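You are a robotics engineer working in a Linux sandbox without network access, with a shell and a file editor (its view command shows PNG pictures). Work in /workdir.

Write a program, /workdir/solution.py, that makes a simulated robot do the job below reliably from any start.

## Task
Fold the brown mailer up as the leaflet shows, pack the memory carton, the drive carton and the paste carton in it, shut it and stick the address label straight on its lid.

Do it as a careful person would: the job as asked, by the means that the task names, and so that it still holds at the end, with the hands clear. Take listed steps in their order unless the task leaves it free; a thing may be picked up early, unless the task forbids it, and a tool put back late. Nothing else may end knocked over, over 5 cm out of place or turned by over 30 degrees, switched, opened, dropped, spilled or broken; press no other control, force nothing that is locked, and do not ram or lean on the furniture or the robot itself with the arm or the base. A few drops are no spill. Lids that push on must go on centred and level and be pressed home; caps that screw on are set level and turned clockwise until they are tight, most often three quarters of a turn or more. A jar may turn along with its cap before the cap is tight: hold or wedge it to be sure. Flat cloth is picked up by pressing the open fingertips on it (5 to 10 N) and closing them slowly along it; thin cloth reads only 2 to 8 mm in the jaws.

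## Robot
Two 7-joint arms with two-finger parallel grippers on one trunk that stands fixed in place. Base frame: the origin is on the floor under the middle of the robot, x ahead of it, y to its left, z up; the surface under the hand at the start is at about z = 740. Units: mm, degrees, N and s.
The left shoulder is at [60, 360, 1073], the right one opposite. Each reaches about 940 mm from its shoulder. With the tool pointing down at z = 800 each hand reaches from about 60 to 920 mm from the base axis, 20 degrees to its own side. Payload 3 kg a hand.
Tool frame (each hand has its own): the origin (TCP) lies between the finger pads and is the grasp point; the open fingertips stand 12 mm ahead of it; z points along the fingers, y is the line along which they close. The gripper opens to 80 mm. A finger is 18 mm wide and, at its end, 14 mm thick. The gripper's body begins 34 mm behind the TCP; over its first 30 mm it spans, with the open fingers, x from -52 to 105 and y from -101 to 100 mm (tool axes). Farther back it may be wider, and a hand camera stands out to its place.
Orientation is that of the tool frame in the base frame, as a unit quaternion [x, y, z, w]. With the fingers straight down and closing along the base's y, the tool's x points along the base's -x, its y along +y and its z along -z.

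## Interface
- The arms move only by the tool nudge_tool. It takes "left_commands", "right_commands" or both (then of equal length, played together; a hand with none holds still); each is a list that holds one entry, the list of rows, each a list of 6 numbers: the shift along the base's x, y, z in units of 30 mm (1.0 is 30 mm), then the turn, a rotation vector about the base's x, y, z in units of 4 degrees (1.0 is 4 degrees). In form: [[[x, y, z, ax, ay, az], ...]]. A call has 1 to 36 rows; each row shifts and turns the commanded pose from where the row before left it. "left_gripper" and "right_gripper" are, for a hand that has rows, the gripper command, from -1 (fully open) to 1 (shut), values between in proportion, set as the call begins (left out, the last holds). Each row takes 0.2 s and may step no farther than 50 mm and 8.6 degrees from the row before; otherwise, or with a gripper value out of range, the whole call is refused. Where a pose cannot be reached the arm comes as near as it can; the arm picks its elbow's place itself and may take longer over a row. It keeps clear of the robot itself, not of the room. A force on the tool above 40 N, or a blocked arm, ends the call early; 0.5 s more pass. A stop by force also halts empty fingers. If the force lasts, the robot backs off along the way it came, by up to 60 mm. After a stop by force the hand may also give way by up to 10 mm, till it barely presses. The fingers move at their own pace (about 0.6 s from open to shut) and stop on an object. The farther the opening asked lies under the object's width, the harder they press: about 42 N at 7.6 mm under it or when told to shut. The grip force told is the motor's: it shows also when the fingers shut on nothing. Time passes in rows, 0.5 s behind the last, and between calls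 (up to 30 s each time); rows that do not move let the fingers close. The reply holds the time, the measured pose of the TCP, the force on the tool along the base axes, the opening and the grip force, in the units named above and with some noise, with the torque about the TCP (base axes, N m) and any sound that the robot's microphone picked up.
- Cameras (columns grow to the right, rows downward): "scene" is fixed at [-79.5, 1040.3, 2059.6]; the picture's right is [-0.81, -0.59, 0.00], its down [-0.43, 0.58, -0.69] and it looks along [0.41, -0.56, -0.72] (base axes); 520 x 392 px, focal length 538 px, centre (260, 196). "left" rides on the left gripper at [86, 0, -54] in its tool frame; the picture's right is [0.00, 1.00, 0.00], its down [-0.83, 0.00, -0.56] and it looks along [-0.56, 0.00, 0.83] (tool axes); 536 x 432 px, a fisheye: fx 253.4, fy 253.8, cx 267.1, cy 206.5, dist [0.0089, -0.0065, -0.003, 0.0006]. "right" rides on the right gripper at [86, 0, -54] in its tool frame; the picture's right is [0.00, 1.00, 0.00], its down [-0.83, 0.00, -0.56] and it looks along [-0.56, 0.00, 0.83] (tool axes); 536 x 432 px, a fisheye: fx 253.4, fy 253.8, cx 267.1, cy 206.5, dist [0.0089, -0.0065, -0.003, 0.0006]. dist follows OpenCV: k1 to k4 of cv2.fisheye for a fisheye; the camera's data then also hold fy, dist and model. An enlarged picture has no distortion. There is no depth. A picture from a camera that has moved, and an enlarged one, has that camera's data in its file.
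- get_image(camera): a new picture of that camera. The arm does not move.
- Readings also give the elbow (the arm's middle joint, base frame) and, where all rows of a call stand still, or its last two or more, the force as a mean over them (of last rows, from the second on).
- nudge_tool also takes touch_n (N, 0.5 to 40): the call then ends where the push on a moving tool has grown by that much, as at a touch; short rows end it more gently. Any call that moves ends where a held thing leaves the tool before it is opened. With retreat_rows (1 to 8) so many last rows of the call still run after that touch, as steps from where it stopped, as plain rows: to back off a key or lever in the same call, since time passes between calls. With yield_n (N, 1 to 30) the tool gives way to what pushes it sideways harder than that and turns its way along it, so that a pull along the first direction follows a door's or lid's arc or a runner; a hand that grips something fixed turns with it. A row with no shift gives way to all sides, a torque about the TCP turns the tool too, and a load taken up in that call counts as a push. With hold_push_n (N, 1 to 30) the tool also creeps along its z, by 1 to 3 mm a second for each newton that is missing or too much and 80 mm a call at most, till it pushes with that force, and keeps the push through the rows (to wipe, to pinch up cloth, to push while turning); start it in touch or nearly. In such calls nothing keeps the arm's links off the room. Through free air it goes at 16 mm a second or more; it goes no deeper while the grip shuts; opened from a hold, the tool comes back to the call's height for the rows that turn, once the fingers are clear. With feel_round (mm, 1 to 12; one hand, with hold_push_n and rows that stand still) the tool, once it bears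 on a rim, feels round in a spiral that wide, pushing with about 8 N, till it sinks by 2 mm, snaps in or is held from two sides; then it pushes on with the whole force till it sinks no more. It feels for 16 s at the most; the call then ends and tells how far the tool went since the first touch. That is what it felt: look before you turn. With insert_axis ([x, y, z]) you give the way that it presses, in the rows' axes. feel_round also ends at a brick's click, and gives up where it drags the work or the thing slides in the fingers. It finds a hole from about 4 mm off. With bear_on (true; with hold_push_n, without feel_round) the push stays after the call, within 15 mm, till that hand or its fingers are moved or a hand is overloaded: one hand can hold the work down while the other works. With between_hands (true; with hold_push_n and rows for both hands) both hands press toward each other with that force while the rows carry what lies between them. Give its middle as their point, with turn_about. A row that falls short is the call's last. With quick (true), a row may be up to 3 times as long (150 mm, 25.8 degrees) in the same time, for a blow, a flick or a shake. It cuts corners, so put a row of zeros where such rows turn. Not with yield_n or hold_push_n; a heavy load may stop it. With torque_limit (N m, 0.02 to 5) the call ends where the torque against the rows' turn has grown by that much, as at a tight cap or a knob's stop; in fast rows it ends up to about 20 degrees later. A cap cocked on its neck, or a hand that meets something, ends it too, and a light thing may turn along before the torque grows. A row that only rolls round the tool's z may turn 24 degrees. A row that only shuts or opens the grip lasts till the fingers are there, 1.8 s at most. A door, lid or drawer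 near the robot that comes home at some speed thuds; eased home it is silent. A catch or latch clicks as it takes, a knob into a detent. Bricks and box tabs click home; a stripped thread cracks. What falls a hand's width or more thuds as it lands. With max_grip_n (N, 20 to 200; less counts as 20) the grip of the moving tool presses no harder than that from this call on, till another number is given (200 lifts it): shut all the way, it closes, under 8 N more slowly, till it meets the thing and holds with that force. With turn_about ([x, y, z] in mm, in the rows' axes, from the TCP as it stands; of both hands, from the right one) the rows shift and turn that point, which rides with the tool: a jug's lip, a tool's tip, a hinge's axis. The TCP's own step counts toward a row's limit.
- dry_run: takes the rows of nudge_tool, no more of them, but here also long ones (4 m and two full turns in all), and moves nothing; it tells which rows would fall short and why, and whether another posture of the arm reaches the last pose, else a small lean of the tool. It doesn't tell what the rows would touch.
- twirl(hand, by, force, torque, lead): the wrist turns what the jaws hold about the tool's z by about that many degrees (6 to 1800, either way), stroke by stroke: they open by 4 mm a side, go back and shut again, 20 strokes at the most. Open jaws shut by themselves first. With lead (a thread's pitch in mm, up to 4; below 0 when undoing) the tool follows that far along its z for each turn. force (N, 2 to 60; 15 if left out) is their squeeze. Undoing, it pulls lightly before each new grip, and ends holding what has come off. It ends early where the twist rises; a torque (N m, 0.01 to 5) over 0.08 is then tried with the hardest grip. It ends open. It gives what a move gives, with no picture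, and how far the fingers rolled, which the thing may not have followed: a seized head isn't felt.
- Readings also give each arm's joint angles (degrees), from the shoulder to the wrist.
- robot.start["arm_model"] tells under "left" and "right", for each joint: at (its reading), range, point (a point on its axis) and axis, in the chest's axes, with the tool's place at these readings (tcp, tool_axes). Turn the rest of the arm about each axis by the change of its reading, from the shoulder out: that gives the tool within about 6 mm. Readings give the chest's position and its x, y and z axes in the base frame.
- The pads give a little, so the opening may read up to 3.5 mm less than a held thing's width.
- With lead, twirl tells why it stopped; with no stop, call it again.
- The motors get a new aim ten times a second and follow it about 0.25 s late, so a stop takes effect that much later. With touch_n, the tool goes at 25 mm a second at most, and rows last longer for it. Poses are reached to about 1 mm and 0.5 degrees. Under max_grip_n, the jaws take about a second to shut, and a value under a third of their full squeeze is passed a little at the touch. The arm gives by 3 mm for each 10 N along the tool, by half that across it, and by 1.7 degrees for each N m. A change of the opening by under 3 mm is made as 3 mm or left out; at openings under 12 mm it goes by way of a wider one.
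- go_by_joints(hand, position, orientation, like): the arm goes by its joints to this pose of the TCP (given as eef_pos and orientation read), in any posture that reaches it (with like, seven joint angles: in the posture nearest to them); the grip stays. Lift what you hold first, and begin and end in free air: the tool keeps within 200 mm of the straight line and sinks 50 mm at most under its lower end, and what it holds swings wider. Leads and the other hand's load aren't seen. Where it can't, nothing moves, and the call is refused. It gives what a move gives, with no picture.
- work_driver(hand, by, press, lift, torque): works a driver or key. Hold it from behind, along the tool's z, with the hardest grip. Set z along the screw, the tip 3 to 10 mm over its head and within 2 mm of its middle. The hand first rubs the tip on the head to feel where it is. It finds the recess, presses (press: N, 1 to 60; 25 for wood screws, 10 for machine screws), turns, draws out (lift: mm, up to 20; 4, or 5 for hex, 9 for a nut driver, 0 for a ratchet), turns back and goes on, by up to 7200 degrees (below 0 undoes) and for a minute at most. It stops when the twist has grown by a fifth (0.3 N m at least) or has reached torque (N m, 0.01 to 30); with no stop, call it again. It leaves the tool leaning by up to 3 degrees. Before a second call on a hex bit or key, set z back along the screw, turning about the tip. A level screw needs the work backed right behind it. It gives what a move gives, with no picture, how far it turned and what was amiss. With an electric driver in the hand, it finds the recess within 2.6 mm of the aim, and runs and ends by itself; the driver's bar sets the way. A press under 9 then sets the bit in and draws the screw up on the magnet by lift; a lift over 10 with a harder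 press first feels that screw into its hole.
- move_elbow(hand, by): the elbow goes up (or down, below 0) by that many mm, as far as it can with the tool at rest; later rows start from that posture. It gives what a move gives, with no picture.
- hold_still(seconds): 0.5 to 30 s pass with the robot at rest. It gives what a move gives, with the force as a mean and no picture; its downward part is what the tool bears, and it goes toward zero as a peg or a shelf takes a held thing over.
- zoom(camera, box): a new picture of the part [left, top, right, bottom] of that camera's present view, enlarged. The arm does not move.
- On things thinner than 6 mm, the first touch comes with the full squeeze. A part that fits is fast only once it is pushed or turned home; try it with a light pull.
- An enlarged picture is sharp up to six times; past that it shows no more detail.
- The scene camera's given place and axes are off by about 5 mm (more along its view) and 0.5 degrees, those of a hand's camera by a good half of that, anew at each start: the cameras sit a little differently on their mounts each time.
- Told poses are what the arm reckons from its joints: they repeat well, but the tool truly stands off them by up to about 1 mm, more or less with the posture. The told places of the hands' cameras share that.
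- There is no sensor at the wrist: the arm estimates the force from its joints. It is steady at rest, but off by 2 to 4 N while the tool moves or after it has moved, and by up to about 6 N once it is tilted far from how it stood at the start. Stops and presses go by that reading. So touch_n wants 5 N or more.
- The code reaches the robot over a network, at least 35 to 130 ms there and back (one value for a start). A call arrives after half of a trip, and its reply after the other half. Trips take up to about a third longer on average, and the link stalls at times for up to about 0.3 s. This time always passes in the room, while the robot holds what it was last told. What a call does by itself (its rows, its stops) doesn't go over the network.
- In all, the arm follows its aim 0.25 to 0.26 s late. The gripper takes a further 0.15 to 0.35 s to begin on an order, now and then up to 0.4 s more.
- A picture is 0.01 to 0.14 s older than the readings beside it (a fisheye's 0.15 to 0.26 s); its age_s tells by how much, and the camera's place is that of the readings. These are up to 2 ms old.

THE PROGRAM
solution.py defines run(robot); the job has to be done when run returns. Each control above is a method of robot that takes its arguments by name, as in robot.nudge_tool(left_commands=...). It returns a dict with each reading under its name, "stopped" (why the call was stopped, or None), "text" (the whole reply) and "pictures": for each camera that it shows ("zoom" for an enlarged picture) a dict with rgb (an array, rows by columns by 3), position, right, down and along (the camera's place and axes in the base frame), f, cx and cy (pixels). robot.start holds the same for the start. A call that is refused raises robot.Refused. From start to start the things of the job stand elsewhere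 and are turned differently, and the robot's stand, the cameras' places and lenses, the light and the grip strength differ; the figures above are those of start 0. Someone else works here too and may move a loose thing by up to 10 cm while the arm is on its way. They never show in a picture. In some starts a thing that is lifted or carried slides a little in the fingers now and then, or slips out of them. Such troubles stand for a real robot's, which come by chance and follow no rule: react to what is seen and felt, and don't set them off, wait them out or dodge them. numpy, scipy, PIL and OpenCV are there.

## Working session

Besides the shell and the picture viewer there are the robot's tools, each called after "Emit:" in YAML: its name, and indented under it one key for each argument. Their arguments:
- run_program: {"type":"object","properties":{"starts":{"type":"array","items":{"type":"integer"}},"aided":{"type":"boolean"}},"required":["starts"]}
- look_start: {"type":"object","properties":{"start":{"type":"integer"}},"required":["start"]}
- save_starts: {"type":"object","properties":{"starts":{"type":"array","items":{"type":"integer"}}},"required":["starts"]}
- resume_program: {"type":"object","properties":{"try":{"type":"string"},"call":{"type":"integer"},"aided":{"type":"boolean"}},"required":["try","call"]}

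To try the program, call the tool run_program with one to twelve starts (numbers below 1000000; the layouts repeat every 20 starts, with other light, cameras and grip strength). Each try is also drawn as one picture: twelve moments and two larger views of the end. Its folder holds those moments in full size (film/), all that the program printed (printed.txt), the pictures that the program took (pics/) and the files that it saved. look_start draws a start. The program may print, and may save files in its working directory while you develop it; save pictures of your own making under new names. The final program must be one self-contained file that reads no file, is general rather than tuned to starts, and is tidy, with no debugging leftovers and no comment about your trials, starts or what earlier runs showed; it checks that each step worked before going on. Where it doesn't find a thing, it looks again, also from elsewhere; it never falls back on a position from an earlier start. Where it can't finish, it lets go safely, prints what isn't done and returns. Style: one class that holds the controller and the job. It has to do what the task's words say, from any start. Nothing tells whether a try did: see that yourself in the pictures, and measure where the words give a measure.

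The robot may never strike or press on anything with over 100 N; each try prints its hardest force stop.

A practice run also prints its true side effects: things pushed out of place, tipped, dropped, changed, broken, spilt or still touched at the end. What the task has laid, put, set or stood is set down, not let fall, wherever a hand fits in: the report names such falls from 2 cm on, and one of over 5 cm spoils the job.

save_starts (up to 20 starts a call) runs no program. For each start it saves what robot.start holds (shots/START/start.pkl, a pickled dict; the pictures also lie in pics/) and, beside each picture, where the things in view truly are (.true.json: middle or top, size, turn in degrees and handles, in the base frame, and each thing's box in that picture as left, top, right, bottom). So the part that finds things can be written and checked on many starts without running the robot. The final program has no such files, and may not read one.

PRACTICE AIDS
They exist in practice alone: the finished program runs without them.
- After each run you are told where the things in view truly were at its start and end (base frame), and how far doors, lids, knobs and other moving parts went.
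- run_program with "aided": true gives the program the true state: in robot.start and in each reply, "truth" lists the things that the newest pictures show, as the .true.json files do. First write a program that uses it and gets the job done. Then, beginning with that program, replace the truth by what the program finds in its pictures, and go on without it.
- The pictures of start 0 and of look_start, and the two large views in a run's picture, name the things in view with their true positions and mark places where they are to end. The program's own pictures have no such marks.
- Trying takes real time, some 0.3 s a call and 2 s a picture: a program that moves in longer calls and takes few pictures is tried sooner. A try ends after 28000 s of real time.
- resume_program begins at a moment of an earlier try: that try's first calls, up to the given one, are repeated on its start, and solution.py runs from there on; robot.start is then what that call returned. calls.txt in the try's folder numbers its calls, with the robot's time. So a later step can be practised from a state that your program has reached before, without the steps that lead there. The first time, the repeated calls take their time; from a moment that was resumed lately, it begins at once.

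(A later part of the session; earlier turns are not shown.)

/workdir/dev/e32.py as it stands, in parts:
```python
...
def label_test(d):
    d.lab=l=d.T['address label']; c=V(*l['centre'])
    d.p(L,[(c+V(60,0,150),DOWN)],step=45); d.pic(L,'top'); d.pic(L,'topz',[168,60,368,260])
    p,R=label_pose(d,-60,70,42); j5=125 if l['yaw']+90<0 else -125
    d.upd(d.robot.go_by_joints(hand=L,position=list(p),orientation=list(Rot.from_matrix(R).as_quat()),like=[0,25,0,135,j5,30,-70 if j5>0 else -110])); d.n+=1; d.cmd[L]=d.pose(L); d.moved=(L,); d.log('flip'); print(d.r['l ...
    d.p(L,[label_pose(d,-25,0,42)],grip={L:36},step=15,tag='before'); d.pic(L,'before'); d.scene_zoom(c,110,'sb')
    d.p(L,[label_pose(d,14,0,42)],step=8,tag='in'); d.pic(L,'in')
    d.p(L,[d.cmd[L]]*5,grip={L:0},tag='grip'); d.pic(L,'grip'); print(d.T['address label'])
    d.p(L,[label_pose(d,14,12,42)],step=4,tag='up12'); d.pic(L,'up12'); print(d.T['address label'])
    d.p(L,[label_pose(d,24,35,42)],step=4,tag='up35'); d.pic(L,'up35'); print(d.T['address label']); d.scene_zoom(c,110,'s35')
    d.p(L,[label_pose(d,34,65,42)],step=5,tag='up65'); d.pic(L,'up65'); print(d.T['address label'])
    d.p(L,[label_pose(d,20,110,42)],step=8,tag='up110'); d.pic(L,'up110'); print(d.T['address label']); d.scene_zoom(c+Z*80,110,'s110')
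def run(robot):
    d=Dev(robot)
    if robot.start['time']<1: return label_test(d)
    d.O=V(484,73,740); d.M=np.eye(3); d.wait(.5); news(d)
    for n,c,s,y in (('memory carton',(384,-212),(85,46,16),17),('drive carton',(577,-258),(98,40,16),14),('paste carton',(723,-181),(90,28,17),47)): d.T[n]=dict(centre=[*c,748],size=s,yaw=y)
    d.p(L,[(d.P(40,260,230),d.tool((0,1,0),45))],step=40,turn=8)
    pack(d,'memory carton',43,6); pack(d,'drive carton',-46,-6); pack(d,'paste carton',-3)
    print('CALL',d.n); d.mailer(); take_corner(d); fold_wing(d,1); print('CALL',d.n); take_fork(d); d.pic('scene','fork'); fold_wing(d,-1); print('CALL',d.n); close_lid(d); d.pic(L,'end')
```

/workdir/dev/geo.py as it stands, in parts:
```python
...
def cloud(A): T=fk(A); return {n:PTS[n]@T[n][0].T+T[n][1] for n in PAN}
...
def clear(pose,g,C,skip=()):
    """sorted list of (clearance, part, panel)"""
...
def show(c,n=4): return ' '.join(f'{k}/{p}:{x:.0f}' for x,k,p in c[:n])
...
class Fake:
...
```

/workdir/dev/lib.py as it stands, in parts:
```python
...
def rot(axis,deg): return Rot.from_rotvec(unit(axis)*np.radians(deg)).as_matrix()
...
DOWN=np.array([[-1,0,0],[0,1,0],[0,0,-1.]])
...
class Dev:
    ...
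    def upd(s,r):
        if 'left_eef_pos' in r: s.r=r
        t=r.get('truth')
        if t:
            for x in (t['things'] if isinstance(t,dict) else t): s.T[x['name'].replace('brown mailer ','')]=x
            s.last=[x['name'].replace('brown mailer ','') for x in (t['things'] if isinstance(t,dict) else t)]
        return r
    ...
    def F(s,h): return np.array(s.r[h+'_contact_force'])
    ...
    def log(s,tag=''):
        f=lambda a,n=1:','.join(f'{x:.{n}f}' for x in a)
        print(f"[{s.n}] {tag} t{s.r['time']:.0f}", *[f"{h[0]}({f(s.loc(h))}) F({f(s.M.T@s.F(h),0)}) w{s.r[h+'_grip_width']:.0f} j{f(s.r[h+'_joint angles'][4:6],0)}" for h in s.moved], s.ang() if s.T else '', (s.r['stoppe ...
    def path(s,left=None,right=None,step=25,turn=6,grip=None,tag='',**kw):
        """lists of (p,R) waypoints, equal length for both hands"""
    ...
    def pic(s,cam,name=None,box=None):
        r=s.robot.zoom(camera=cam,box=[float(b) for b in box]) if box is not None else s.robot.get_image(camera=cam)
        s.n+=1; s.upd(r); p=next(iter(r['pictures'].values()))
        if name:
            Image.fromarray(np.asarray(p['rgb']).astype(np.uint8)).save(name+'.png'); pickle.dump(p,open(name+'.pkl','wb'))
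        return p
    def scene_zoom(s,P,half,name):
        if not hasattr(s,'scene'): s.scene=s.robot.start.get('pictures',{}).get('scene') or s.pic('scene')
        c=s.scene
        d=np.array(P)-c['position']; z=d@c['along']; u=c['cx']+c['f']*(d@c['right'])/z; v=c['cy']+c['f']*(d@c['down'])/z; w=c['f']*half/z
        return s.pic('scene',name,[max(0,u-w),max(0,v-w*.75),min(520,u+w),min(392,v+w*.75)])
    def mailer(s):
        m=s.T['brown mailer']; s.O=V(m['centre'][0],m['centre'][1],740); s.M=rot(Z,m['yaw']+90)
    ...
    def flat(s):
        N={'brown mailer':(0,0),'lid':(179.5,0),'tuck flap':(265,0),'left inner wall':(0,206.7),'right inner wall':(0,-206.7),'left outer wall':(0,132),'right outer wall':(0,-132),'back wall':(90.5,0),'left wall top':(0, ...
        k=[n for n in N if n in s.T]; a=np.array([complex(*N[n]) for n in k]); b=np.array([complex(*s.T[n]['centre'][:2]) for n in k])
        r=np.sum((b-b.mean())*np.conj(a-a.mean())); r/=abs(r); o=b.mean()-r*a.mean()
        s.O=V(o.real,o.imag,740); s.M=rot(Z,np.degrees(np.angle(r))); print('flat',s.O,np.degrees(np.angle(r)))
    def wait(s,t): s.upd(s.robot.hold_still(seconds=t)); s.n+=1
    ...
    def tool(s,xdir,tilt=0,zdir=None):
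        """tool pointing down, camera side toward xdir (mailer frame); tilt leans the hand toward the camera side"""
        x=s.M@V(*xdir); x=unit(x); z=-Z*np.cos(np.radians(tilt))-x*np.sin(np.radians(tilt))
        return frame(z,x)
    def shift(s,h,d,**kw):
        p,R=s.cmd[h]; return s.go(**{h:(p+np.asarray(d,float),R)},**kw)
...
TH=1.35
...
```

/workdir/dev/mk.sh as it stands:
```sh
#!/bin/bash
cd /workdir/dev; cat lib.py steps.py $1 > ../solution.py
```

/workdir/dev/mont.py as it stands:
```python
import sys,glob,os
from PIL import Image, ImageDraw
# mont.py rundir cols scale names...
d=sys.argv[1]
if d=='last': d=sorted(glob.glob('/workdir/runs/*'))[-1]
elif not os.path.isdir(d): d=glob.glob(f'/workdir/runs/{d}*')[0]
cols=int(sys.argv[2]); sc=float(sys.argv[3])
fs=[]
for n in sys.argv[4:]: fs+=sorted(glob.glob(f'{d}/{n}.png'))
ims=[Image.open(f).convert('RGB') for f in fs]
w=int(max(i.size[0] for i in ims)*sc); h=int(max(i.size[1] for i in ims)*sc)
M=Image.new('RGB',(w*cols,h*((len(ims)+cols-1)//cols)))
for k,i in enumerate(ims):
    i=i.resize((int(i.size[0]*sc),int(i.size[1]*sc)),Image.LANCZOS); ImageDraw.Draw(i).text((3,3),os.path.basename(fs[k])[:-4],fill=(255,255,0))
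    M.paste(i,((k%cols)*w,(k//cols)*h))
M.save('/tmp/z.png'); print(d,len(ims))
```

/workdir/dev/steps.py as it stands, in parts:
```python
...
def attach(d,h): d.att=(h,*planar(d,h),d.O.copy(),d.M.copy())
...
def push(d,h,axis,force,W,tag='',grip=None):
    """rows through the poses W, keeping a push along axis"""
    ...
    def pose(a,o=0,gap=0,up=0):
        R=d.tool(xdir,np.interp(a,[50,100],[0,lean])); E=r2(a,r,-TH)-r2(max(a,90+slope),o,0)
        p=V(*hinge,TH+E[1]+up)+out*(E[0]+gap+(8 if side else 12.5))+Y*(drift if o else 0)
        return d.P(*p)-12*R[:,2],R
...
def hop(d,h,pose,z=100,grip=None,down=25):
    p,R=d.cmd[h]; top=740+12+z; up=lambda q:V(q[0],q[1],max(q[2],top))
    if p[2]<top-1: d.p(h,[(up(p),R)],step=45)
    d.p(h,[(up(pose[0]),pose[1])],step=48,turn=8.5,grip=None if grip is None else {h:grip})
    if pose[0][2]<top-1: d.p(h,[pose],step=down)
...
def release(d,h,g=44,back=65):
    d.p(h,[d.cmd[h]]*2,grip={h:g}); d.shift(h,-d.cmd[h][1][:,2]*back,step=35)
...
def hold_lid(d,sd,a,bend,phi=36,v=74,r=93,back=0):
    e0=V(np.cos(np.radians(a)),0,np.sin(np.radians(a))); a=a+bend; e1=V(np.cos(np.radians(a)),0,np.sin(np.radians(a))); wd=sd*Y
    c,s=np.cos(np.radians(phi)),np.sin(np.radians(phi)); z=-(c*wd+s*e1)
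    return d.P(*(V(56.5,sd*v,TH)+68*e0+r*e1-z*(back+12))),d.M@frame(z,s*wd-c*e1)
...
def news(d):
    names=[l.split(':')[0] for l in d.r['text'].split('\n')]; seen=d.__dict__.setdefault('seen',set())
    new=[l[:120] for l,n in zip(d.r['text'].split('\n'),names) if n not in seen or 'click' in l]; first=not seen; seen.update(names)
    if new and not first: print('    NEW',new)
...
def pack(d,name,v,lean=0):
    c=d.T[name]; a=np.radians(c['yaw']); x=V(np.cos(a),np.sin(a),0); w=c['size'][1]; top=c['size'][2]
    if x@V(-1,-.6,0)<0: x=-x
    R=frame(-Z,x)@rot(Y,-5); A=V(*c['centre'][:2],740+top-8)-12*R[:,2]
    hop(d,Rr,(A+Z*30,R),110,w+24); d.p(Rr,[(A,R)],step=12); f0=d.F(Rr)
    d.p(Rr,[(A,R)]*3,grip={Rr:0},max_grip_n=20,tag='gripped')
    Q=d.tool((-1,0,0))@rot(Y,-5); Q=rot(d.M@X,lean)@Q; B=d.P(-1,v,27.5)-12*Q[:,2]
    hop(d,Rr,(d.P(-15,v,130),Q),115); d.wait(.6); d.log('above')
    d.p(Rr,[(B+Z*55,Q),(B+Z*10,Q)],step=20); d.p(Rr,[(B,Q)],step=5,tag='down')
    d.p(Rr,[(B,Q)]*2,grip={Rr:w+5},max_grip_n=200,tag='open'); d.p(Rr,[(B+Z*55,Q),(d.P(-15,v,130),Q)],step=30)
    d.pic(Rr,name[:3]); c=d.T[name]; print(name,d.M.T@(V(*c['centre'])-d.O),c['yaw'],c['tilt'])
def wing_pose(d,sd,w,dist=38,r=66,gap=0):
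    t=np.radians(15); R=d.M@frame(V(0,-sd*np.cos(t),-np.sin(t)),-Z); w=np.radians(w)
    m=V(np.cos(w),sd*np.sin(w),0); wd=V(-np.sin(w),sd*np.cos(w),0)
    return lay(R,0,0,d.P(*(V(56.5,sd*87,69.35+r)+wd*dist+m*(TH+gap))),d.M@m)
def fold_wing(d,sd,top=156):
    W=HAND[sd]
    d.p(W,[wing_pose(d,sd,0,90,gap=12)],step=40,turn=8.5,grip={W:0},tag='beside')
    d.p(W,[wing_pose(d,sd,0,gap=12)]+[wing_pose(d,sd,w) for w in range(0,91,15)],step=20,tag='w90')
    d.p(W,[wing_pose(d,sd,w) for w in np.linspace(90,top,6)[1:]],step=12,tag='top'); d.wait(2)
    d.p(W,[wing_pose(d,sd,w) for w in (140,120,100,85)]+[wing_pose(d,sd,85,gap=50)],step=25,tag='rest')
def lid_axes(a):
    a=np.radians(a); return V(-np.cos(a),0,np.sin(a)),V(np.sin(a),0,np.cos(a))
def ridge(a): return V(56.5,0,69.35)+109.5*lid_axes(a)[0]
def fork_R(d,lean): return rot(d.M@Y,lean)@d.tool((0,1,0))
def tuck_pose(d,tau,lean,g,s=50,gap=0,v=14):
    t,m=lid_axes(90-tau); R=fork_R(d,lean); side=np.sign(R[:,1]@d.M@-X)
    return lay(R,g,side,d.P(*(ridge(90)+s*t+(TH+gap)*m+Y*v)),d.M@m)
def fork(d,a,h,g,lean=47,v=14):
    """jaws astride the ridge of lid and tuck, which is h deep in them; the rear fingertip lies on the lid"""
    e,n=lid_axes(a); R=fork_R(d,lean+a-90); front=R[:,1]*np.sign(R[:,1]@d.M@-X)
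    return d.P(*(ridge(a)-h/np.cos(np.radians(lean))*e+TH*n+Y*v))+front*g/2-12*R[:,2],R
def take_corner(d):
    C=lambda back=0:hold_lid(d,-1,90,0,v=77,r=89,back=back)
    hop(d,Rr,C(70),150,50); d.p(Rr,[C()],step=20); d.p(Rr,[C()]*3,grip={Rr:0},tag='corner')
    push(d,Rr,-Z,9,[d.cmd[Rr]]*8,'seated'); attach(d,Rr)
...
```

```bash
cd /workdir; cut -c1-230 runs/065_start11/printed.txt | head -60; python dev/mont.py 065 3 0.8 mem dri pas fork entry end
```

```text
[7] gripped t382 r(-100.7,-285.2,20.7) F(1,1,1) w45 j-94,25 LFE=90 LIW=90 LOW=90 LWT=89 RBE=90 RFE=90 RIW=90 RLW=2 ROW=90 RWT=89 | M [484, 73, 741] -90 t0  
[10] above t387 r(-14.1,42.6,130.5) F(-1,0,0) w45 j-82,68 BW=90 FW=89 LFE=90 LIW=90 LOW=90 LWT=89 RFE=90 RIW=90 RWT=89 | M [484, 73, 741] -90 t0  
[12] down t390 r(-1.8,42.0,39.7) F(-2,1,1) w45 j-99,74 BW=90 FW=89 LFE=90 LIW=90 LOW=90 LWT=89 RFE=90 RIW=90 ROW=90 RWT=89 | M [484, 73, 741] -90 t0  
[13] open t391 r(-1.8,42.0,39.8) F(-2,1,2) w51 j-99,74 BW=90 FW=89 LFE=90 LIW=90 LOW=90 LWT=89 RFE=90 RIW=90 ROW=90 RWT=89 | M [484, 75, 741] -90 t0  
memory carton [-2. 44. 11.] 0.0 0
[19] gripped t399 r(92.3,-331.0,20.7) F(-1,1,1) w39 j-98,68 LIW=90 LOW=90 LWT=89 RBE=90 RFE=90 RIW=90 RLW=2 ROW=90 RWT=89 | M [489, 69, 741] -89 t0  
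[22] above t404 r(-14.5,-46.3,130.4) F(-1,0,0) w39 j-83,82 BW=90 FW=89 RBE=90 RFE=90 RIW=90 RLW=15 ROW=90 RWT=89 | M [486, 120, 741] -82 t0  
  STOP 23 stopped in row 5 (right hand): the held thing left the tool; the commanded pose is now the measured one
[24] down t407 r(-0.9,-43.2,53.0) F(-1,-6,32) w17 j-90,76 BW=90 FW=90 RBE=90 RFE=90 RIW=89 RLW=14 ROW=90 RWT=91 | M [487, 124, 741] -82 t0  
  !! 25 right err 14.3 1.4 
[25] open t409 r(-0.9,-42.5,53.5) F(-0,1,2) w45 j-90,76 BW=90 FW=90 RBE=90 RFE=90 RIW=89 RLW=14 ROW=90 RWT=91 | M [487, 126, 741] -82 t0  
  !! 26 right err 15.0 1.6 
drive carton [   4. -117.    8.] 5.0 180
[32] gripped t418 r(238.8,-255.3,21.0) F(-0,0,2) w27 j-88,69 BW=90 LFE=90 LIW=90 LOW=90 LWT=89 RBE=90 RLW=2 | M [495, 121, 741] -76 t0  
[35] above t422 r(-15.2,-3.0,130.2) F(-0,-2,0) w27 j-82,75 BW=90 FW=90 LWT=89 RBE=90 RFE=90 RIW=89 RLW=15 ROW=90 RWT=90 | M [472, 179, 741] -72 t0  
  STOP 36 stopped in row 5 (right hand): the force on the tool passed its limit at 40 N (the readings are from after the stop); the commanded pose is now the measured one
  STOP 37 stopped in row 5 (right hand): the force on the tool passed its limit at 48 N (the readings are from after the stop); the commanded pose is now the measured one
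[37] down t426 r(-2.0,0.3,81.4) F(-1,-2,3) w27 j-86,71 BW=90 FW=90 LWT=89 RBE=90 RFE=90 RIW=86 RLW=14 ROW=90 RWT=94 | M [472, 179, 741] -72 t0 stopped in row 5 (right hand): the force on the tool passed its limit  
  STOP 38 stopped in row 3 (right hand): the force on the tool passed its limit at 41 N (the readings are from after the stop); the commanded pose is now the measured one
[38] open t427 r(-0.4,1.8,80.7) F(-0,-0,6) w33 j-87,70 BW=90 FW=90 LWT=89 RBE=90 RFE=90 RIW=86 RLW=14 ROW=90 RWT=94 | M [473, 183, 741] -73 t0 stopped in row 3 (right hand): the force on the tool passed its limit  
paste carton [-16.  -6.  14.] 14.0 90
CALL 40
[44] corner t435 r(56.0,-86.9,165.0) F(1,-1,0) w3 j-47,35 BW=90 FW=90 LWT=89 RBE=90 RFE=90 RIW=86 ROW=90 RWT=94 | M [473, 184, 742] -73 t0  
[45] seated t437 r(56.2,-86.9,165.0) F(0,-0,10) w3 j-47,35 BW=90 FW=90 LWT=89 RBE=90 RFE=90 RIW=86 ROW=90 RWT=94 | M [474, 184, 742] -73 t0  
[46] beside t439 l(83.5,189.6,139.1) F(1,1,0) w0 j-25,40 BW=90 LOW=90 LWT=89 RBE=90 RFE=90 RIW=86 ROW=90 RWT=94 | M [474, 184, 742] -73 t0  
[47] w90 t441 l(18.6,103.4,138.6) F(1,3,1) w0 j-21,21 LFE=90 LIW=90 LLW=82 LOW=90 LWT=89 RBE=90 RIW=86 RLW=9 ROW=90 RWT=94 | M [468, 176, 742] -68 t0  
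[48] top t443 l(26.6,70.7,139.0) F(-2,4,1) w0 j-21,15 BW=90 LFE=90 LIW=90 LLW=156 LOW=90 LWT=89 RBE=90 RIW=86 RLW=3 RWT=94 | M [473, 180, 742] -71 t1  
[50] rest t447 l(23.4,157.5,139.3) F(0,1,0) w0 j-20,31 LFE=90 LIW=90 LLW=87 LOW=90 LWT=89 RBE=90 RIW=86 ROW=90 RWT=94 | M [474, 183, 742] -73 t0  
CALL 50
[54] tuck t455 l(44.1,14.4,162.2) F(1,1,3) w72 j-13,87 BW=90 LIW=90 LLW=87 LWT=89 RBE=90 RFE=90 RIW=86 RLW=5 ROW=90 RWT=94 | M [471, 181, 742] -70 t0  
[55] forked t456 l(42.2,14.3,159.3) F(1,2,2) w72 j-13,86 BW=90 LIW=90 LLW=87 LWT=89 RBE=90 RFE=90 RIW=86 RLW=5 ROW=90 RWT=94 | M [471, 181, 742] -70 t0  
  !! 56 right err 3.4 0.9 
  !! 57 right err 3.9 0.7 
[57] off t459 r(54.7,-146.9,204.8) F(-0,-1,1) w30 j-44,41 BW=90 FW=90 LFE=90 LIW=90 LLW=87 LOW=90 LWT=89 L=2 RBE=90 RLW=4 RWT=94 | M [472, 181, 741] -70 t0  
[58] deep t460 l(41.2,14.8,150.0) F(-1,0,2) w72 j-14,86 BW=90 FW=90 LFE=90 LIW=90 LLW=87 LOW=90 LWT=89 L=4 RBE=90 RLW=4 RWT=94 | M [473, 182, 742] -71 t0  
[59] palm t462 l(41.7,14.6,142.2) F(-1,1,2) w72 j-15,85 BW=90 FW=90 LFE=90 LIW=90 LLW=87 LOW=90 LWT=89 L=6 RBE=90 RLW=4 RWT=94 | M [474, 182, 741] -71 t0  
[61] beside t463 r(84.1,-188.7,138.6) F(0,-1,2) w0 j-20,41 BW=90 FW=90 LIW=90 LLW=87 LOW=90 LWT=89 L=6 RBE=90 RLW=4 RWT=94 TF=112 | M [474, 183, 741] -71 t0  
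[62] w90 t466 r(19.1,-102.6,138.7) F(1,-2,-0) w0 j-4,23 BW=90 LLW=87 LWT=89 L=5 RBE=90 RFE=90 RIW=86 RLW=87 ROW=90 RWT=94 TF=113 | M [472, 185, 741] -74 t0  
[63] top t467 r(27.2,-70.4,139.1) F(-1,-4,0) w0 j-4,22 BW=90 LLW=87 LWT=89 L=4 RBE=90 RFE=90 RIW=86 RLW=92 ROW=90 RWT=94 TF=112 | M [467, 212, 741] -71 t0  
[65] rest t472 r(23.5,-156.5,138.7) F(0,-1,1) w0 j-5,29 BW=90 FW=90 LLW=87 LWT=89 L=4 RBE=90 RIW=86 RLW=44 ROW=90 RWT=94 TF=112 | M [467, 213, 741] -71 t0  
CALL 65
[66] eased t473 l(43.8,14.0,148.2) F(-2,1,1) w67 j-15,85 BW=90 LLW=87 LWT=89 RBE=90 RFE=90 RIW=86 RLW=44 ROW=90 RWT=94 TF=109 | M [465, 212, 742] -72 t0  
[67] a66 t475 l(12.5,13.9,137.4) F(-0,2,5) w67 j-23,58 BW=91 FW=90 LLW=87 LWT=89 L=19 RBE=90 RIW=86 RLW=44 ROW=90 RWT=94 TF=113 | M [462, 211, 741] -73 t0  
    NEW ["left joints allow a turn about the tool's z of: [200.0, -180.0]", 'stops so far: 3, the hardest at 48 N']
  STOP 68 stopped in row 6 (left hand): the force on the tool passed its limit at 56 N (the readings are from after the stop); the commanded pose is now the measured one
[68] a42 t477 l(2.0,11.4,135.9) F(-1,-2,7) w67 j-30,40 BW=91 FW=90 LLW=87 LWT=89 L=23 RBE=90 RIW=85 RLW=40 ROW=90 RWT=95 TF=113 | M [463, 209, 741] -73 t0 stopped in row 6 (left hand): the force on the tool passed its limit a 
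    NEW ['stopped in row 6 (left hand): the force on the tool passed its limit at 56 N (the readings are from after the stop); the']
  STOP 69 stopped in row 3 (left hand): the force on the tool passed its limit at 46 N (the readings are from after the stop); the commanded pose is now the measured one
[69] a28.5 t478 l(1.3,11.4,136.3) F(-3,2,8) w66 j-33,34 BW=91 FW=90 LLW=87 LWT=89 L=23 RBE=90 RIW=85 RLW=37 ROW=90 RWT=95 TF=116 | M [463, 210, 742] -73 t0 stopped in row 3 (left hand): the force on the tool passed its limit a 
    NEW ['stopped in row 3 (left hand): the force on the tool passed its limit at 46 N (the readings are from after the stop); the']
  STOP 72 stopped in row 2 (left hand): the force on the tool passed its limit at 40 N (the readings are from after the stop); the commanded pose is now the measured one
[72] wide t479 l(-1.8,10.4,135.3) F(-4,-0,7) w80 j-35,30 BW=91 FW=90 LIW=90 LLW=87 LOW=90 LWT=89 L=23 RLW=36 ROW=90 RWT=95 TF=102 | M [464, 209, 742] -72 t0 stopped in row 2 (left hand): the force on the tool passed its limit a 
  STOP 73 stopped in row 6 (left hand): the force on the tool passed its limit at 48 N (the readings are from after the stop); the commanded pose is now the measured one
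[73] down t481 l(-5.8,9.8,133.4) F(-2,1,9) w66 j-39,23 BW=91 FW=90 LIW=90 LLW=87 LOW=90 LWT=89 L=24 RLW=33 ROW=90 RWT=95 TF=108 | M [463, 208, 742] -73 t0 stopped in row 6 (left hand): the force on the tool passed its limit a 
  !! 74 left err 3.6 1.1 
[74] lifted t482 l(-5.3,9.9,169.8) F(-0,-0,-0) w65 j-35,31 BW=91 FW=90 LIW=90 LLW=87 LOW=90 LWT=89 L=11 RLW=33 ROW=90 RWT=95 TF=68 | M [451, 204, 742] -74 t0  
[75]  t484 l(-4.9,10.2,170.0) F(-1,-0,-0) w65 j-35,31 BW=91 FW=90 LIW=90 LLW=87 LOW=90 LWT=89 L=11 RLW=33 ROW=90 RWT=95 TF=68 | M [451, 204, 742] -74 t0  
  STOP 76 stopped in row 3 (left hand): the force on the tool passed its limit at 40 N (the readings are from after the stop); the commanded pose is now the measured one
  !! 77 left err 3.5 0.9 
[78] press t490 l(-37.1,0.6,64.7) F(4,0,8) w40 j-46,25 BW=87 FW=90 LIW=91 LLW=87 LWT=89 L=19 RLW=33 ROW=90 RWT=94 TF=140 | M [299, 150, 793] -73 t66  
/workdir/runs/065_start11 6
```

View /tmp/z.png

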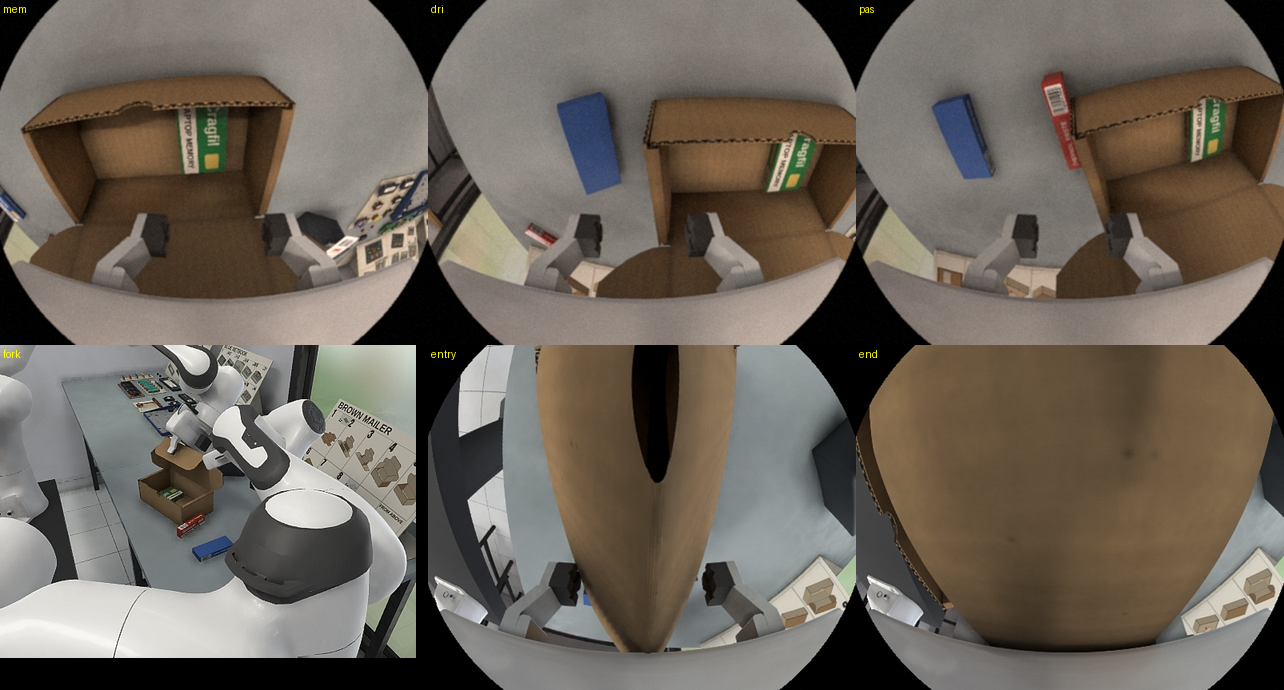

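```bash
cd /workdir; python - <<'E'
s=open('dev/steps.py').read()
s=s.replace("""    hop(d,Rr,(A+Z*30,R),110,w+24); d.p(Rr,[(A,R)],step=12); f0=d.F(Rr)""","""    hop(d,Rr,(A+Z*30,R),95,w+24); d.p(Rr,[(A,R)],step=12); f0=d.F(Rr)""")
s=s.replace("""    hop(d,Rr,(d.P(-15,v,130),Q),115); d.wait(.6); d.log('above')""","""    gate=d.P(-25,-260,112),Q
    hop(d,Rr,gate,95); d.p(Rr,[(d.P(-25,v,112),Q),(d.P(-4,v,112),Q)],step=35); d.wait(.6); d.log('above')""")
s=s.replace("d.p(Rr,[(B+Z*55,Q),(d.P(-15,v,130),Q)],step=30)","d.p(Rr,[(B+Z*55,Q),(d.P(-25,v,112),Q)],step=30)")
s=s.replace("c['yaw'],c['tilt'])\n","c['yaw'],c['tilt']); d.p(Rr,[gate],step=48)\n")
s=s[:s.index('def take_corner(')]
s+='''def posture(d,h,pose,like):
    d.upd(d.robot.go_by_joints(hand=h,position=list(pose[0]),orientation=list(Rot.from_matrix(pose[1]).as_quat()),like=like)); d.n+=1; d.cmd[h]=d.pose(h); d.moved=(h,); d.log('posture'); print(d.r[h+'_joint angles'])
def take_corner(d):
    C=lambda back=0:hold_lid(d,1,90,0,back=back)
    d.p(L,[C(80)],grip={L:50},step=40,turn=8); d.p(L,[C()],step=20); d.p(L,[C()]*3,grip={L:0},tag='corner')
    push(d,L,-Z,9,[d.cmd[L]]*8,'seated'); attach(d,L)
def hold_tuck(d,tau,back=0,sink=0):
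    p,R=hold_lid(d,-1,90,0,15,68,151,back); Q=rot(d.M@Y,-tau); c=d.P(*ridge(90)); return c+Q@(p-c)-Z*sink,Q@R
def take_tuck(d):
    d.p(Rr,[hold_tuck(d,0,70)],grip={Rr:40},step=30); d.p(Rr,[hold_tuck(d,0)],step=20); d.p(Rr,[hold_tuck(d,0)]*3,grip={Rr:0},tag='tuck held')
    release(d,L,44,80); push(d,Rr,-Z,9,[d.cmd[Rr]]*8,'seated')
def take_fork(d,g=64,lean=52):
    T=lambda tau,gap=0:tuck_pose(d,tau,lean,g,43,gap)
    hop(d,L,T(80,70),270,g)
    d.p(Rr,[hold_tuck(d,t,sink=1.5) for t in range(0,81,10)],step=12,turn=6,tag='rolled')
    d.p(L,[T(80,15)],step=20); d.p(L,[T(80,1)],step=6,tag='on tuck')
    d.p(Rr,[d.cmd[Rr]]*3,grip={Rr:14}); d.cmd[Rr]=d.pose(Rr); d.shift(Rr,-d.cmd[Rr][1][:,2]*75,step=20,tag='off')
    d.p(L,[T(t) for t in (88,95,102)]+[fork(d,90,38,g,lean)],step=6,tag='forked')
def close_lid(d,g=64,lean=52):
    for seg in ((82,74,66),(58,50,42),(36,31,26)):
        d.p(L,[fork(d,a,38,g,lean) for a in seg],step=10,turn=4,tag=f'a{seg[-1]}')
        if d.r['stopped']: return
    d.pic(L,'entry'); d.scene_zoom(d.P(0,0,80),160,'entryS')
    d.p(L,[fork(d,26,38,80,lean)]*2,grip={L:80},tag='wide')
    def down(a):
        e,n=lid_axes(a); R=fork_R(d,np.interp(a,[5,26],[0,lean-64])); return d.P(*(ridge(a)-62*e+TH*n+14*Y))+40*R[:,1]*np.sign(R[:,1]@d.M@-X)-12*R[:,2],R
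    d.p(L,[down(a) for a in (21,16,10,5,2)],step=4,tag='down'); news(d)
    if d.r['stopped']: return
    d.shift(L,Z*40,tag='lifted'); d.wait(2); d.log()
    R=d.tool((0,1,0)); d.p(L,[(d.P(-36,0,120),R)],grip={L:0}); d.p(L,[(d.P(-36,0,88),R)],step=8)
    push(d,L,-Z,15,[d.cmd[L]]*8,'press'); news(d); d.cmd[L]=d.pose(L); d.shift(L,Z*80,tag='shut'); d.wait(5); d.log()
'''
open('dev/steps.py','w').write(s)
s=open('dev/e32.py').read()
s=s.replace("d.lab=l=","d.flat(); d.lab=l=")
s=s[:s.index("    pack(d,'memory")]
s+="""    d.p(Rr,[(d.P(-25,-100,130),d.cmd[Rr][1]),(d.P(-25,-260,130),d.cmd[Rr][1])],step=45); posture(d,Rr,(d.P(-25,-260,150),DOWN),[10,20,10,140,0,20,25])
    pack(d,'memory carton',43,6); pack(d,'drive carton',-46,-6); pack(d,'paste carton',-3)
    print('CALL',d.n); d.mailer(); take_corner(d); d.p(Rr,[(d.P(0,-260,150),d.tool((0,-1,0),45))],step=40,turn=8.5); fold_wing(d,-1); take_tuck(d); fold_wing(d,1); print('CALL',d.n); take_fork(d); d.pic('scene','fork'); print('CALL',d.n); close_lid(d); d.pic(L,'end')
"""
open('dev/e32.py','w').write(s)
E
sed -i 's/def fold_wing(d,sd,top=156)/def fold_wing(d,sd,top=160)/' dev/steps.py
python - <<'E'
import sys; sys.path.insert(0,'/workdir/dev')
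from geo import *
exec(open('/workdir/dev/lib.py').read()); exec(open('/workdir/dev/steps.py').read())
d=Fake()
base=dict(FW=90,BW=90,LFE=90,RFE=90,LBE=90,RBE=90,LOW=90,ROW=90,LWT=90,RWT=90,LIW=90,RIW=90)
for a,tau,h,g in ((90,110,38,64),(33,110,38,64),(26,110,38,64),(26,103,38,80)):
    P=fork(d,a,h,g,52); C=cloud({**base,'RLW':92,'LLW':92,'L':90-a,'T':tau}); tip=ridge(a)+62.5*lid_axes(a-tau)[0]
    print((a,tau,h,g),P[0],'tip',tip,show(clear(P,g,C),6))
for tau in (80,88,95,102,110):
    P=tuck_pose(d,tau,52,64,43); C=cloud({**base,'LLW':92,'T':tau}); print('tuck',tau,P[0],show(clear(P,64,C),5))
for tau in (0,40,80):
    P=hold_tuck(d,tau); C=cloud({**base,'RLW':90,'T':tau}); print('hold',tau,P[0],show(clear(P,12,C),7))
C=cloud({**base,'RLW':160}); print(show(clear(wing_pose(d,-1,160),0,C),6))
E
dev/mk.sh e32.py
```

```text
(90, 110, 38, 64) [ 47.6  14.  149.7] tip [ -2.2   0.  157.5] f+/L:1 f-/T:1 body/T:8 body/L:8 cam/L:12 cam/T:13
(33, 110, 38, 64) [-15.8  14.  105.7] tip [-49.4   0.   68.1] f+/L:1 f-/T:1 body/L:8 body/T:8 cam/L:12 cam/T:13
(26, 110, 38, 64) [-19.6  14.   96.6] tip [-48.5   0.   55.2] f+/L:1 f-/T:1 f-/FW:5 body/L:8 body/T:8 cam/L:12
(26, 103, 38, 80) [-27.5  14.   94.9] tip [-56.    0.   56.5] f+/L:1 f-/FW:7 body/L:8 body/T:8 cam/L:10 f-/T:11
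tuck 80 [ 48.7  14.  168.9] f-/T:0 f+/L:1 body/L:20 body/T:20 cam/L:23
tuck 88 [ 47.2  14.  163.7] f-/T:0 f+/L:1 body/L:16 body/T:16 cam/L:18
tuck 95 [ 46.5  14.  159. ] f+/L:0 f-/T:0 body/L:13 body/T:13 cam/L:15
tuck 102 [ 46.3  14.  154. ] f+/L:-1 f-/T:1 body/T:9 body/L:9 cam/L:12
tuck 110 [ 46.8  14.  148.3] f+/L:-0 f-/T:1 body/L:6 body/T:6 cam/L:11
hold 0 [ 56.5 -79.6 223.5] f-/T:5 f+/T:5 body/T:30 f-/L:32 f+/L:32 f-/RLW:41 f+/RLW:41
hold 40 [ 27.8 -79.6 213. ] f-/T:5 f+/T:5 body/T:30 f+/RLW:30 f-/L:32 f+/L:32 body/RLW:32
hold 80 [ 12.6 -79.6 186.6] f+/RLW:1 f+/T:5 f-/T:5 body/RLW:23 body/ROW:26 body/RWT:26 f-/RLW:27
f-/RLW:1 f-/L:3 body/L:6 body/RLW:6 body/T:11 f+/RLW:14
```

```bash
cd /workdir; sed -i 's/T(80,/T(75,/g; s/for t in range(0,81,10)\]/for t in np.linspace(0,75,9)]/; s/grip={Rr:14}/grip={Rr:13}/; s/for t in (88,95,102)/for t in (82,88,95,102)/' dev/steps.py; dev/mk.sh e32.py
```

```text
(no output)
```

Emit:
run_program:
  starts: [4]
  aided: true

```text
start 4: the program ran to its end; ended at 22 s after 21 calls; force stops 0; side effects: parcel label is still touched; picture: runs/066_start4/film.png
truly, at the start (base frame, mm): brown mailer middle [518.0, 129.0, 741.0], turned -94.0 degrees; memory carton middle [495.0, -195.0, 748.0], turned 144.0 degrees; brown mailer inside top [522.0, 129.0, 743.0], turned -94.0 degrees; drive carton middle [592.0, -245.0, 748.0], turned -99.0 degrees; paste carton middle [736.0, -165.0, 748.0], turned -42.0 degrees; address label middle [687.0, 331.0, 815.0], turned -97.0 degrees; brown mailer left back ear middle [616.0, 242.0, 741.0], turned to 0.0 degrees (shut 90.0, open 0.0); brown mailer left outer wall middle [528.0, 261.0, 741.0], turned to -0.0 degrees (shut 90.0, open 0.0); brown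 mailer left wall top middle [530.0, 298.0, 741.0], turned to 0.0 degrees (shut 90.0, open 0.0); brown mailer left inner wall middle [533.0, 335.0, 741.0], turned to 0.0 degrees (shut 90.0, open 0.0); label feeder middle [727.0, 326.0, 777.0], turned -97.0 degrees; brown mailer left lid wing middle [705.0, 228.0, 741.0], turned to 0.0 degrees (shut 90.0, open 0.0); brown mailer left front ear middle [438.0, 255.0, 741.0], turned to -0.0 degrees (shut 90.0, open 0.0); brown mailer back wall middle [608.0, 122.0, 741.0], turned to -0.0 degrees (shut 90.0, open 0.0); brown mailer lid middle [697.0, 116.0, 741.0], turned to -0.0 degrees (shut 90.0, open 0.0); brown mailer front wall middle [428.0, 136.0, 741.0], turned to 0.0 degrees (shut 90.0, open 0.0)
truly, at the end (base frame, mm): brown mailer middle [518.0, 129.0, 741.0], turned -94.0 degrees; memory carton middle [495.0, -195.0, 748.0], turned 144.0 degrees; brown mailer inside top [522.0, 129.0, 743.0], turned -94.0 degrees; drive carton middle [592.0, -245.0, 748.0], turned -99.0 degrees; paste carton middle [736.0, -165.0, 748.0], turned -42.0 degrees; address label middle [686.0, 332.0, 902.0], turned -97.0 degrees; label feeder middle [727.0, 326.0, 777.0], turned -97.0 degrees; brown mailer left back ear middle [616.0, 242.0, 741.0], turned to 0.0 degrees (shut 90.0, open 0.0); brown mailer left lid wing middle [705.0, 228.0, 741.0], turned to 0.0 degrees (shut 90.0, open 0.0); brown mailer left inner wall middle [533.0, 335.0, 741.0], turned to 0.0 degrees (shut 90.0, open 0.0); brown mailer left wall top middle [530.0, 298.0, 741.0], turned to 0.0 degrees (shut 90.0, open 0.0); brown mailer left outer wall middle [528.0, 261.0, 741.0], turned to -0.0 degrees (shut 90.0, open 0.0); blue memory module middle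 [672.0, 505.0, 753.0], turned -90.0 degrees; red wireless card middle [729.0, 512.0, 753.0], turned -90.0 degrees; purple usb board middle [786.0, 494.0, 755.0], turned -90.0 degrees; brown mailer back wall middle [608.0, 122.0, 741.0], turned to -0.0 degrees (shut 90.0, open 0.0)
truly, parts that move: brown mailer left back ear turns from 90 (shut) to 0 (open) degrees: 0 at the start, 0 to 0 on the way, 0 at the end; brown mailer left outer wall turns from 90 (shut) to 0 (open) degrees: -0 at the start, -0 to -0 on the way, -0 at the end; brown mailer left wall top turns from 90 (shut) to 0 (open) degrees: 0 at the start, 0 to 0 on the way, 0 at the end; brown mailer left inner wall turns from 90 (shut) to 0 (open) degrees: 0 at the start, 0 to 0 on the way, 0 at the end; brown mailer left lid wing turns from 90 (shut) to 0 (open) degrees: 0 at the start, 0 to 0 on the way, 0 at the end; brown mailer left front ear turns from 90 (shut) to 0 (open) degrees: -0 at the start, -0 to -0 on the way, -0 at the end; brown mailer back wall turns from 90 (shut) to 0 (open) degrees: -0 at the start, -0 to -0 on the way, -0 at the end; brown mailer lid turns from 90 (shut) to 0 (open) degrees: -0 at the start, -0 to -0 on the way, -0 at the end
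flat [517.9 128.9 740. ] -4.1860236405596
[4] flip t7 l(42.2,218.9,152.9) F(1,1,3) w80 j160,16  | M [518, 129, 741] -94 t0  
[35.0, 11.7, -30.6, 137.0, 159.6, 16.3, -67.4]
[5] before t9 l(78.5,218.4,83.4) F(-1,1,4) w36 j160,24  | M [518, 129, 741] -94 t0  
[8] in t11 l(116.8,216.4,83.4) F(-3,2,3) w36 j157,21  | M [518, 129, 741] -94 t0  
[10] grip t13 l(117.0,216.2,93.6) F(-7,1,26) w0 j158,22  | M [518, 129, 741] -94 t0  
{'name': 'address label', 'centre': [690.0, 331.0, 824.0], 'size': [60.0, 85.0, 0.0], 'yaw': -97.0, 'tilt': 0, 'foot_top_z': [815.0, 833.0]}
[12] up12 t15 l(118.2,216.2,95.6) F(-0,-1,2) w0 j156,20  | M [518, 129, 741] -94 t0  
{'name': 'address label', 'centre': [691.0, 331.0, 825.0], 'size': [60.0, 85.0, 0.0], 'yaw': -97.0, 'tilt': 2, 'foot_top_z': [815.0, 835.0]}
[14] up35 t17 l(126.6,216.1,118.2) F(0,1,1) w0 j153,16  | M [518, 129, 741] -94 t0  
{'name': 'address label', 'centre': [696.0, 331.0, 836.0], 'size': [60.0, 85.0, 0.0], 'yaw': -97.0, 'tilt': 29, 'foot_top_z': [815.0, 858.0]}
[17] up65 t20 l(136.4,214.7,148.7) F(-1,1,2) w0 j149,12  | M [518, 129, 741] -94 t0  
{'name': 'address label', 'centre': [700.0, 329.0, 858.0], 'size': [60.0, 85.0, 0.0], 'yaw': -97.0, 'tilt': 47, 'foot_top_z': [827.0, 888.0]}
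[19] up110 t22 l(122.2,215.8,193.5) F(-1,0,2) w0 j144,8  | M [518, 129, 741] -94 t0  
{'name': 'address label', 'centre': [686.0, 332.0, 903.0], 'size': [60.0, 85.0, 0.0], 'yaw': -97.0, 'tilt': 47, 'foot_top_z': [872.0, 933.0]}
```

Emit:
resume_program:
  try: "063_start11"
  call: 219
  aided: true

```text
start 11: the program ran to its end; ended at 520 s after 93 calls; force stops 0; side effects: none; picture: runs/067_start11/film.png
truly, at the start (base frame, mm): brown mailer middle [428.0, 93.0, 741.0], turned -80.0 degrees; memory carton middle [384.0, -212.0, 748.0], turned 17.0 degrees; brown mailer inside top [431.0, 93.0, 743.0], turned -80.0 degrees; drive carton middle [577.0, -258.0, 748.0], turned 14.0 degrees; paste carton middle [723.0, -181.0, 748.0], turned 47.0 degrees; address label middle [685.0, 341.0, 815.0], turned -119.0 degrees; brown mailer left back ear middle [493.0, 227.0, 741.0], turned to 0.0 degrees (shut 90.0, open 0.0); brown mailer back wall middle [517.0, 109.0, 741.0], turned to -0.0 degrees (shut 90.0, open 0.0); brown mailer left outer wall middle [404.0, 223.0, 741.0], turned to -0.0 degrees (shut 90.0, open 0.0); brown mailer left lid wing middle [584.0, 235.0, 741.0], turned to 0.0 degrees (shut 90.0, open 0.0); brown mailer lid middle [604.0, 125.0, 741.0], turned to -0.0 degrees (shut 90.0, open 0.0); brown mailer left wall top middle [397.0, 260.0, 741.0], turned to 0.0 degrees (shut 90.0, open 0.0); brown mailer left inner wall middle [390.0, 296.0, 741.0], turned to 0.0 degrees (shut 90.0, open 0.0); brown mailer left front ear middle [318.0, 194.0, 741.0], turned to -0.0 degrees (shut 90.0, open 0.0); brown mailer front wall middle [339.0, 76.0, 741.0], turned to 0.0 degrees (shut 90.0, open 0.0); brown mailer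 right back ear middle [537.0, -9.0, 741.0], turned to 0.0 degrees (shut 90.0, open 0.0)
truly, at the end (base frame, mm): brown mailer middle [499.0, 67.0, 741.0], turned -90.0 degrees; memory carton middle [497.0, 114.0, 751.0], turned 1.0 degrees; address label middle [685.0, 341.0, 815.0], turned -119.0 degrees; brown mailer tuck flap middle [438.0, 67.0, 872.0], turned to 48.4 degrees (shut 90.0, open 0.0); brown mailer lid middle [511.0, 67.0, 843.0], turned to 50.8 degrees (shut 90.0, open 0.0); brown mailer left lid wing middle [495.0, 154.0, 824.0], turned to 88.6 degrees (shut 90.0, open 0.0); brown mailer right lid wing middle [496.0, -21.0, 824.0], turned to 88.4 degrees (shut 90.0, open 0.0); brown mailer front wall middle [443.0, 67.0, 775.0], turned to 91.0 degrees (shut 90.0, open 0.0); brown mailer right wall top middle [499.0, -28.0, 810.0], turned to 88.5 degrees (shut 90.0, open 0.0); brown mailer left wall top middle [499.0, 162.0, 810.0], turned to 88.6 degrees (shut 90.0, open 0.0); brown mailer left inner wall middle [499.0, 158.0, 776.0], turned to 90.8 degrees (shut 90.0, open 0.0); brown mailer right outer wall middle [499.0, -32.0, 776.0], turned to 89.6 degrees (shut 90.0, open 0.0); brown mailer left outer wall middle [499.0, 165.0, 776.0], turned to 89.6 degrees (shut 90.0, open 0.0); brown mailer back wall middle [555.0, 67.0, 776.0], turned to 91.1 degrees (shut 90.0, open 0.0); label feeder middle [720.0, 321.0, 777.0], turned -119.0 degrees; leaflet middle [912.0, -65.0, 873.0], turned -97.0 degrees
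truly, parts that move: brown mailer left back ear turns from 90 (shut) to 0 (open) degrees: 0 at the start, 0 to 0 on the way, 0 at the end; brown mailer back wall turns from 90 (shut) to 0 (open) degrees: -0 at the start, -0 to 91.1 on the way, 91.1 at the end; brown mailer left outer wall turns from 90 (shut) to 0 (open) degrees: -0 at the start, -0 to 89.6 on the way, 89.6 at the end; brown mailer left lid wing turns from 90 (shut) to 0 (open) degrees: 0 at the start, -0.6 to 158.6 on the way, 88.6 at the end; brown mailer lid turns from 90 (shut) to 0 (open) degrees: -0 at the start, -0.6 to 87 on the way, 50.8 at the end; brown mailer left wall top turns from 90 (shut) to 0 (open) degrees: 0 at the start, 0 to 89.4 on the way, 88.6 at the end; brown mailer left inner wall turns from 90 (shut) to 0 (open) degrees: 0 at the start, 0 to 90.8 on the way, 90.8 at the end; brown mailer left front ear turns from 90 (shut) to 0 (open) degrees: -0 at the start, -0 to 89.5 on the way, 89.5 at the end
90 FW=90 LIW=90 LLW=159 LOW=90 LWT=89 RLW=87 RWT=89 | M [483, 71, 742] -89 t0  
[67] rest t477 l(23.6,156.4,139.0) F(-0,1,0) w0 j-11,34 BW=90 LIW=90 LLW=89 LOW=90 LWT=89 RIW=90 RLW=87 RWT=89 | M [483, 72, 742] -90 t0  
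CALL 67
[71] rolled t486 r(12.9,-80.2,190.2) F(1,-2,9) w2 j154,103 BW=90 FW=90 LLW=89 L=6 RFE=90 RIW=90 RLW=87 ROW=90 RWT=89 TF=74 | M [484, 72, 745] -90 t3  
[73] on tuck t489 l(51.4,14.0,173.5) F(-0,-2,-0) w64 j-20,105 BW=90 LLW=89 LWT=89 L=5 RFE=90 RIW=90 RLW=87 ROW=90 RWT=89 TF=74 | M [484, 72, 744] -90 t3  
  !! 74 right err 2.8 0.6 
  !! 75 right err 3.5 0.7 
[75] off t493 r(-5.8,-152.4,192.5) F(0,-2,0) w13 j151,115 BW=90 LIW=90 LLW=88 LWT=89 L=6 RIW=90 RLW=87 ROW=90 RWT=89 TF=57 | M [487, 71, 741] -90 t0  
[76] forked t494 l(49.0,13.1,151.9) F(-3,-1,5) w65 j-21,104 BW=90 FW=90 LIW=90 LLW=88 LOW=90 LWT=89 L=8 RLW=87 RWT=89 TF=102 | M [487, 71, 741] -90 t0  
CALL 77
[78] a66 t496 l(16.5,12.7,140.7) F(-2,-1,2) w65 j-32,75 BW=91 FW=90 LIW=90 LLW=88 LOW=90 LWT=89 L=27 RLW=87 RWT=89 TF=104 | M [487, 71, 741] -90 t0  
[79] a42 t498 l(-8.3,13.1,118.3) F(-1,-3,3) w65 j-51,48 BW=91 FW=90 LIW=90 LLW=88 LOW=90 LWT=89 L=47 RLW=88 RWT=89 TF=106 | M [486, 71, 741] -90 t0  
[80] a26 t501 l(-17.5,13.2,102.2) F(-0,1,15) w66 j-72,34 BW=91 FW=91 LIW=90 LLW=88 LOW=90 LWT=89 L=56 RLW=88 RWT=89 TF=107 | M [487, 71, 741] -90 t0  
[84] wide t503 l(-27.8,13.4,96.1) F(-1,1,3) w80 j-74,33 BW=91 FW=91 LIW=90 LLW=89 LOW=90 LWT=89 L=60 RLW=89 RWT=89 TF=96 | M [481, 71, 741] -90 t0  
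[85] down t504 l(-30.2,13.8,85.8) F(-2,-1,4) w80 j-60,41 BW=91 FW=91 LIW=90 LLW=89 LOW=90 LWT=89 L=85 RLW=89 RWT=89 TF=61 | M [481, 71, 741] -90 t0  
    NEW ["left joints allow a turn about the tool's z of: [200.0, -140.0]"]
[86] lifted t505 l(-30.5,14.3,124.5) F(-1,-0,1) w80 j-54,44 BW=91 FW=91 LIW=90 LLW=89 LOW=90 LWT=89 L=57 RLW=88 RWT=89 TF=61 | M [481, 71, 741] -90 t0  
[87]  t508 l(-30.4,14.2,124.5) F(-0,0,1) w80 j-54,44 BW=91 FW=91 LIW=90 LLW=89 LOW=90 LWT=89 L=57 RLW=88 RWT=89 TF=61 | M [481, 71, 741] -90 t0  
[90] press t512 l(-35.0,-0.5,86.6) F(-2,3,15) w0 j-60,42 BW=91 FW=91 LIW=91 LLW=89 LOW=90 LWT=89 L=87 RLW=89 RWT=88 TF=40 | M [499, 67, 741] -90 t0  
  !! 91 left err 5.2 0.0 
[91] shut t514 l(-35.5,-0.4,161.4) F(-1,-2,-1) w0 j-49,48 FW=91 LIW=91 LLW=89 LOW=90 LWT=89 L=51 RLW=88 ROW=90 RWT=88 TF=48 | M [499, 67, 741] -90 t0  
[92]  t520 l(-35.7,-0.5,161.3) F(-1,-1,-2) w0 j-49,48 FW=91 LIW=91 LLW=89 LOW=90 LWT=89 L=51 RLW=88 ROW=90 RWT=88 TF=48 | M [499, 67, 741] -90 t0
```

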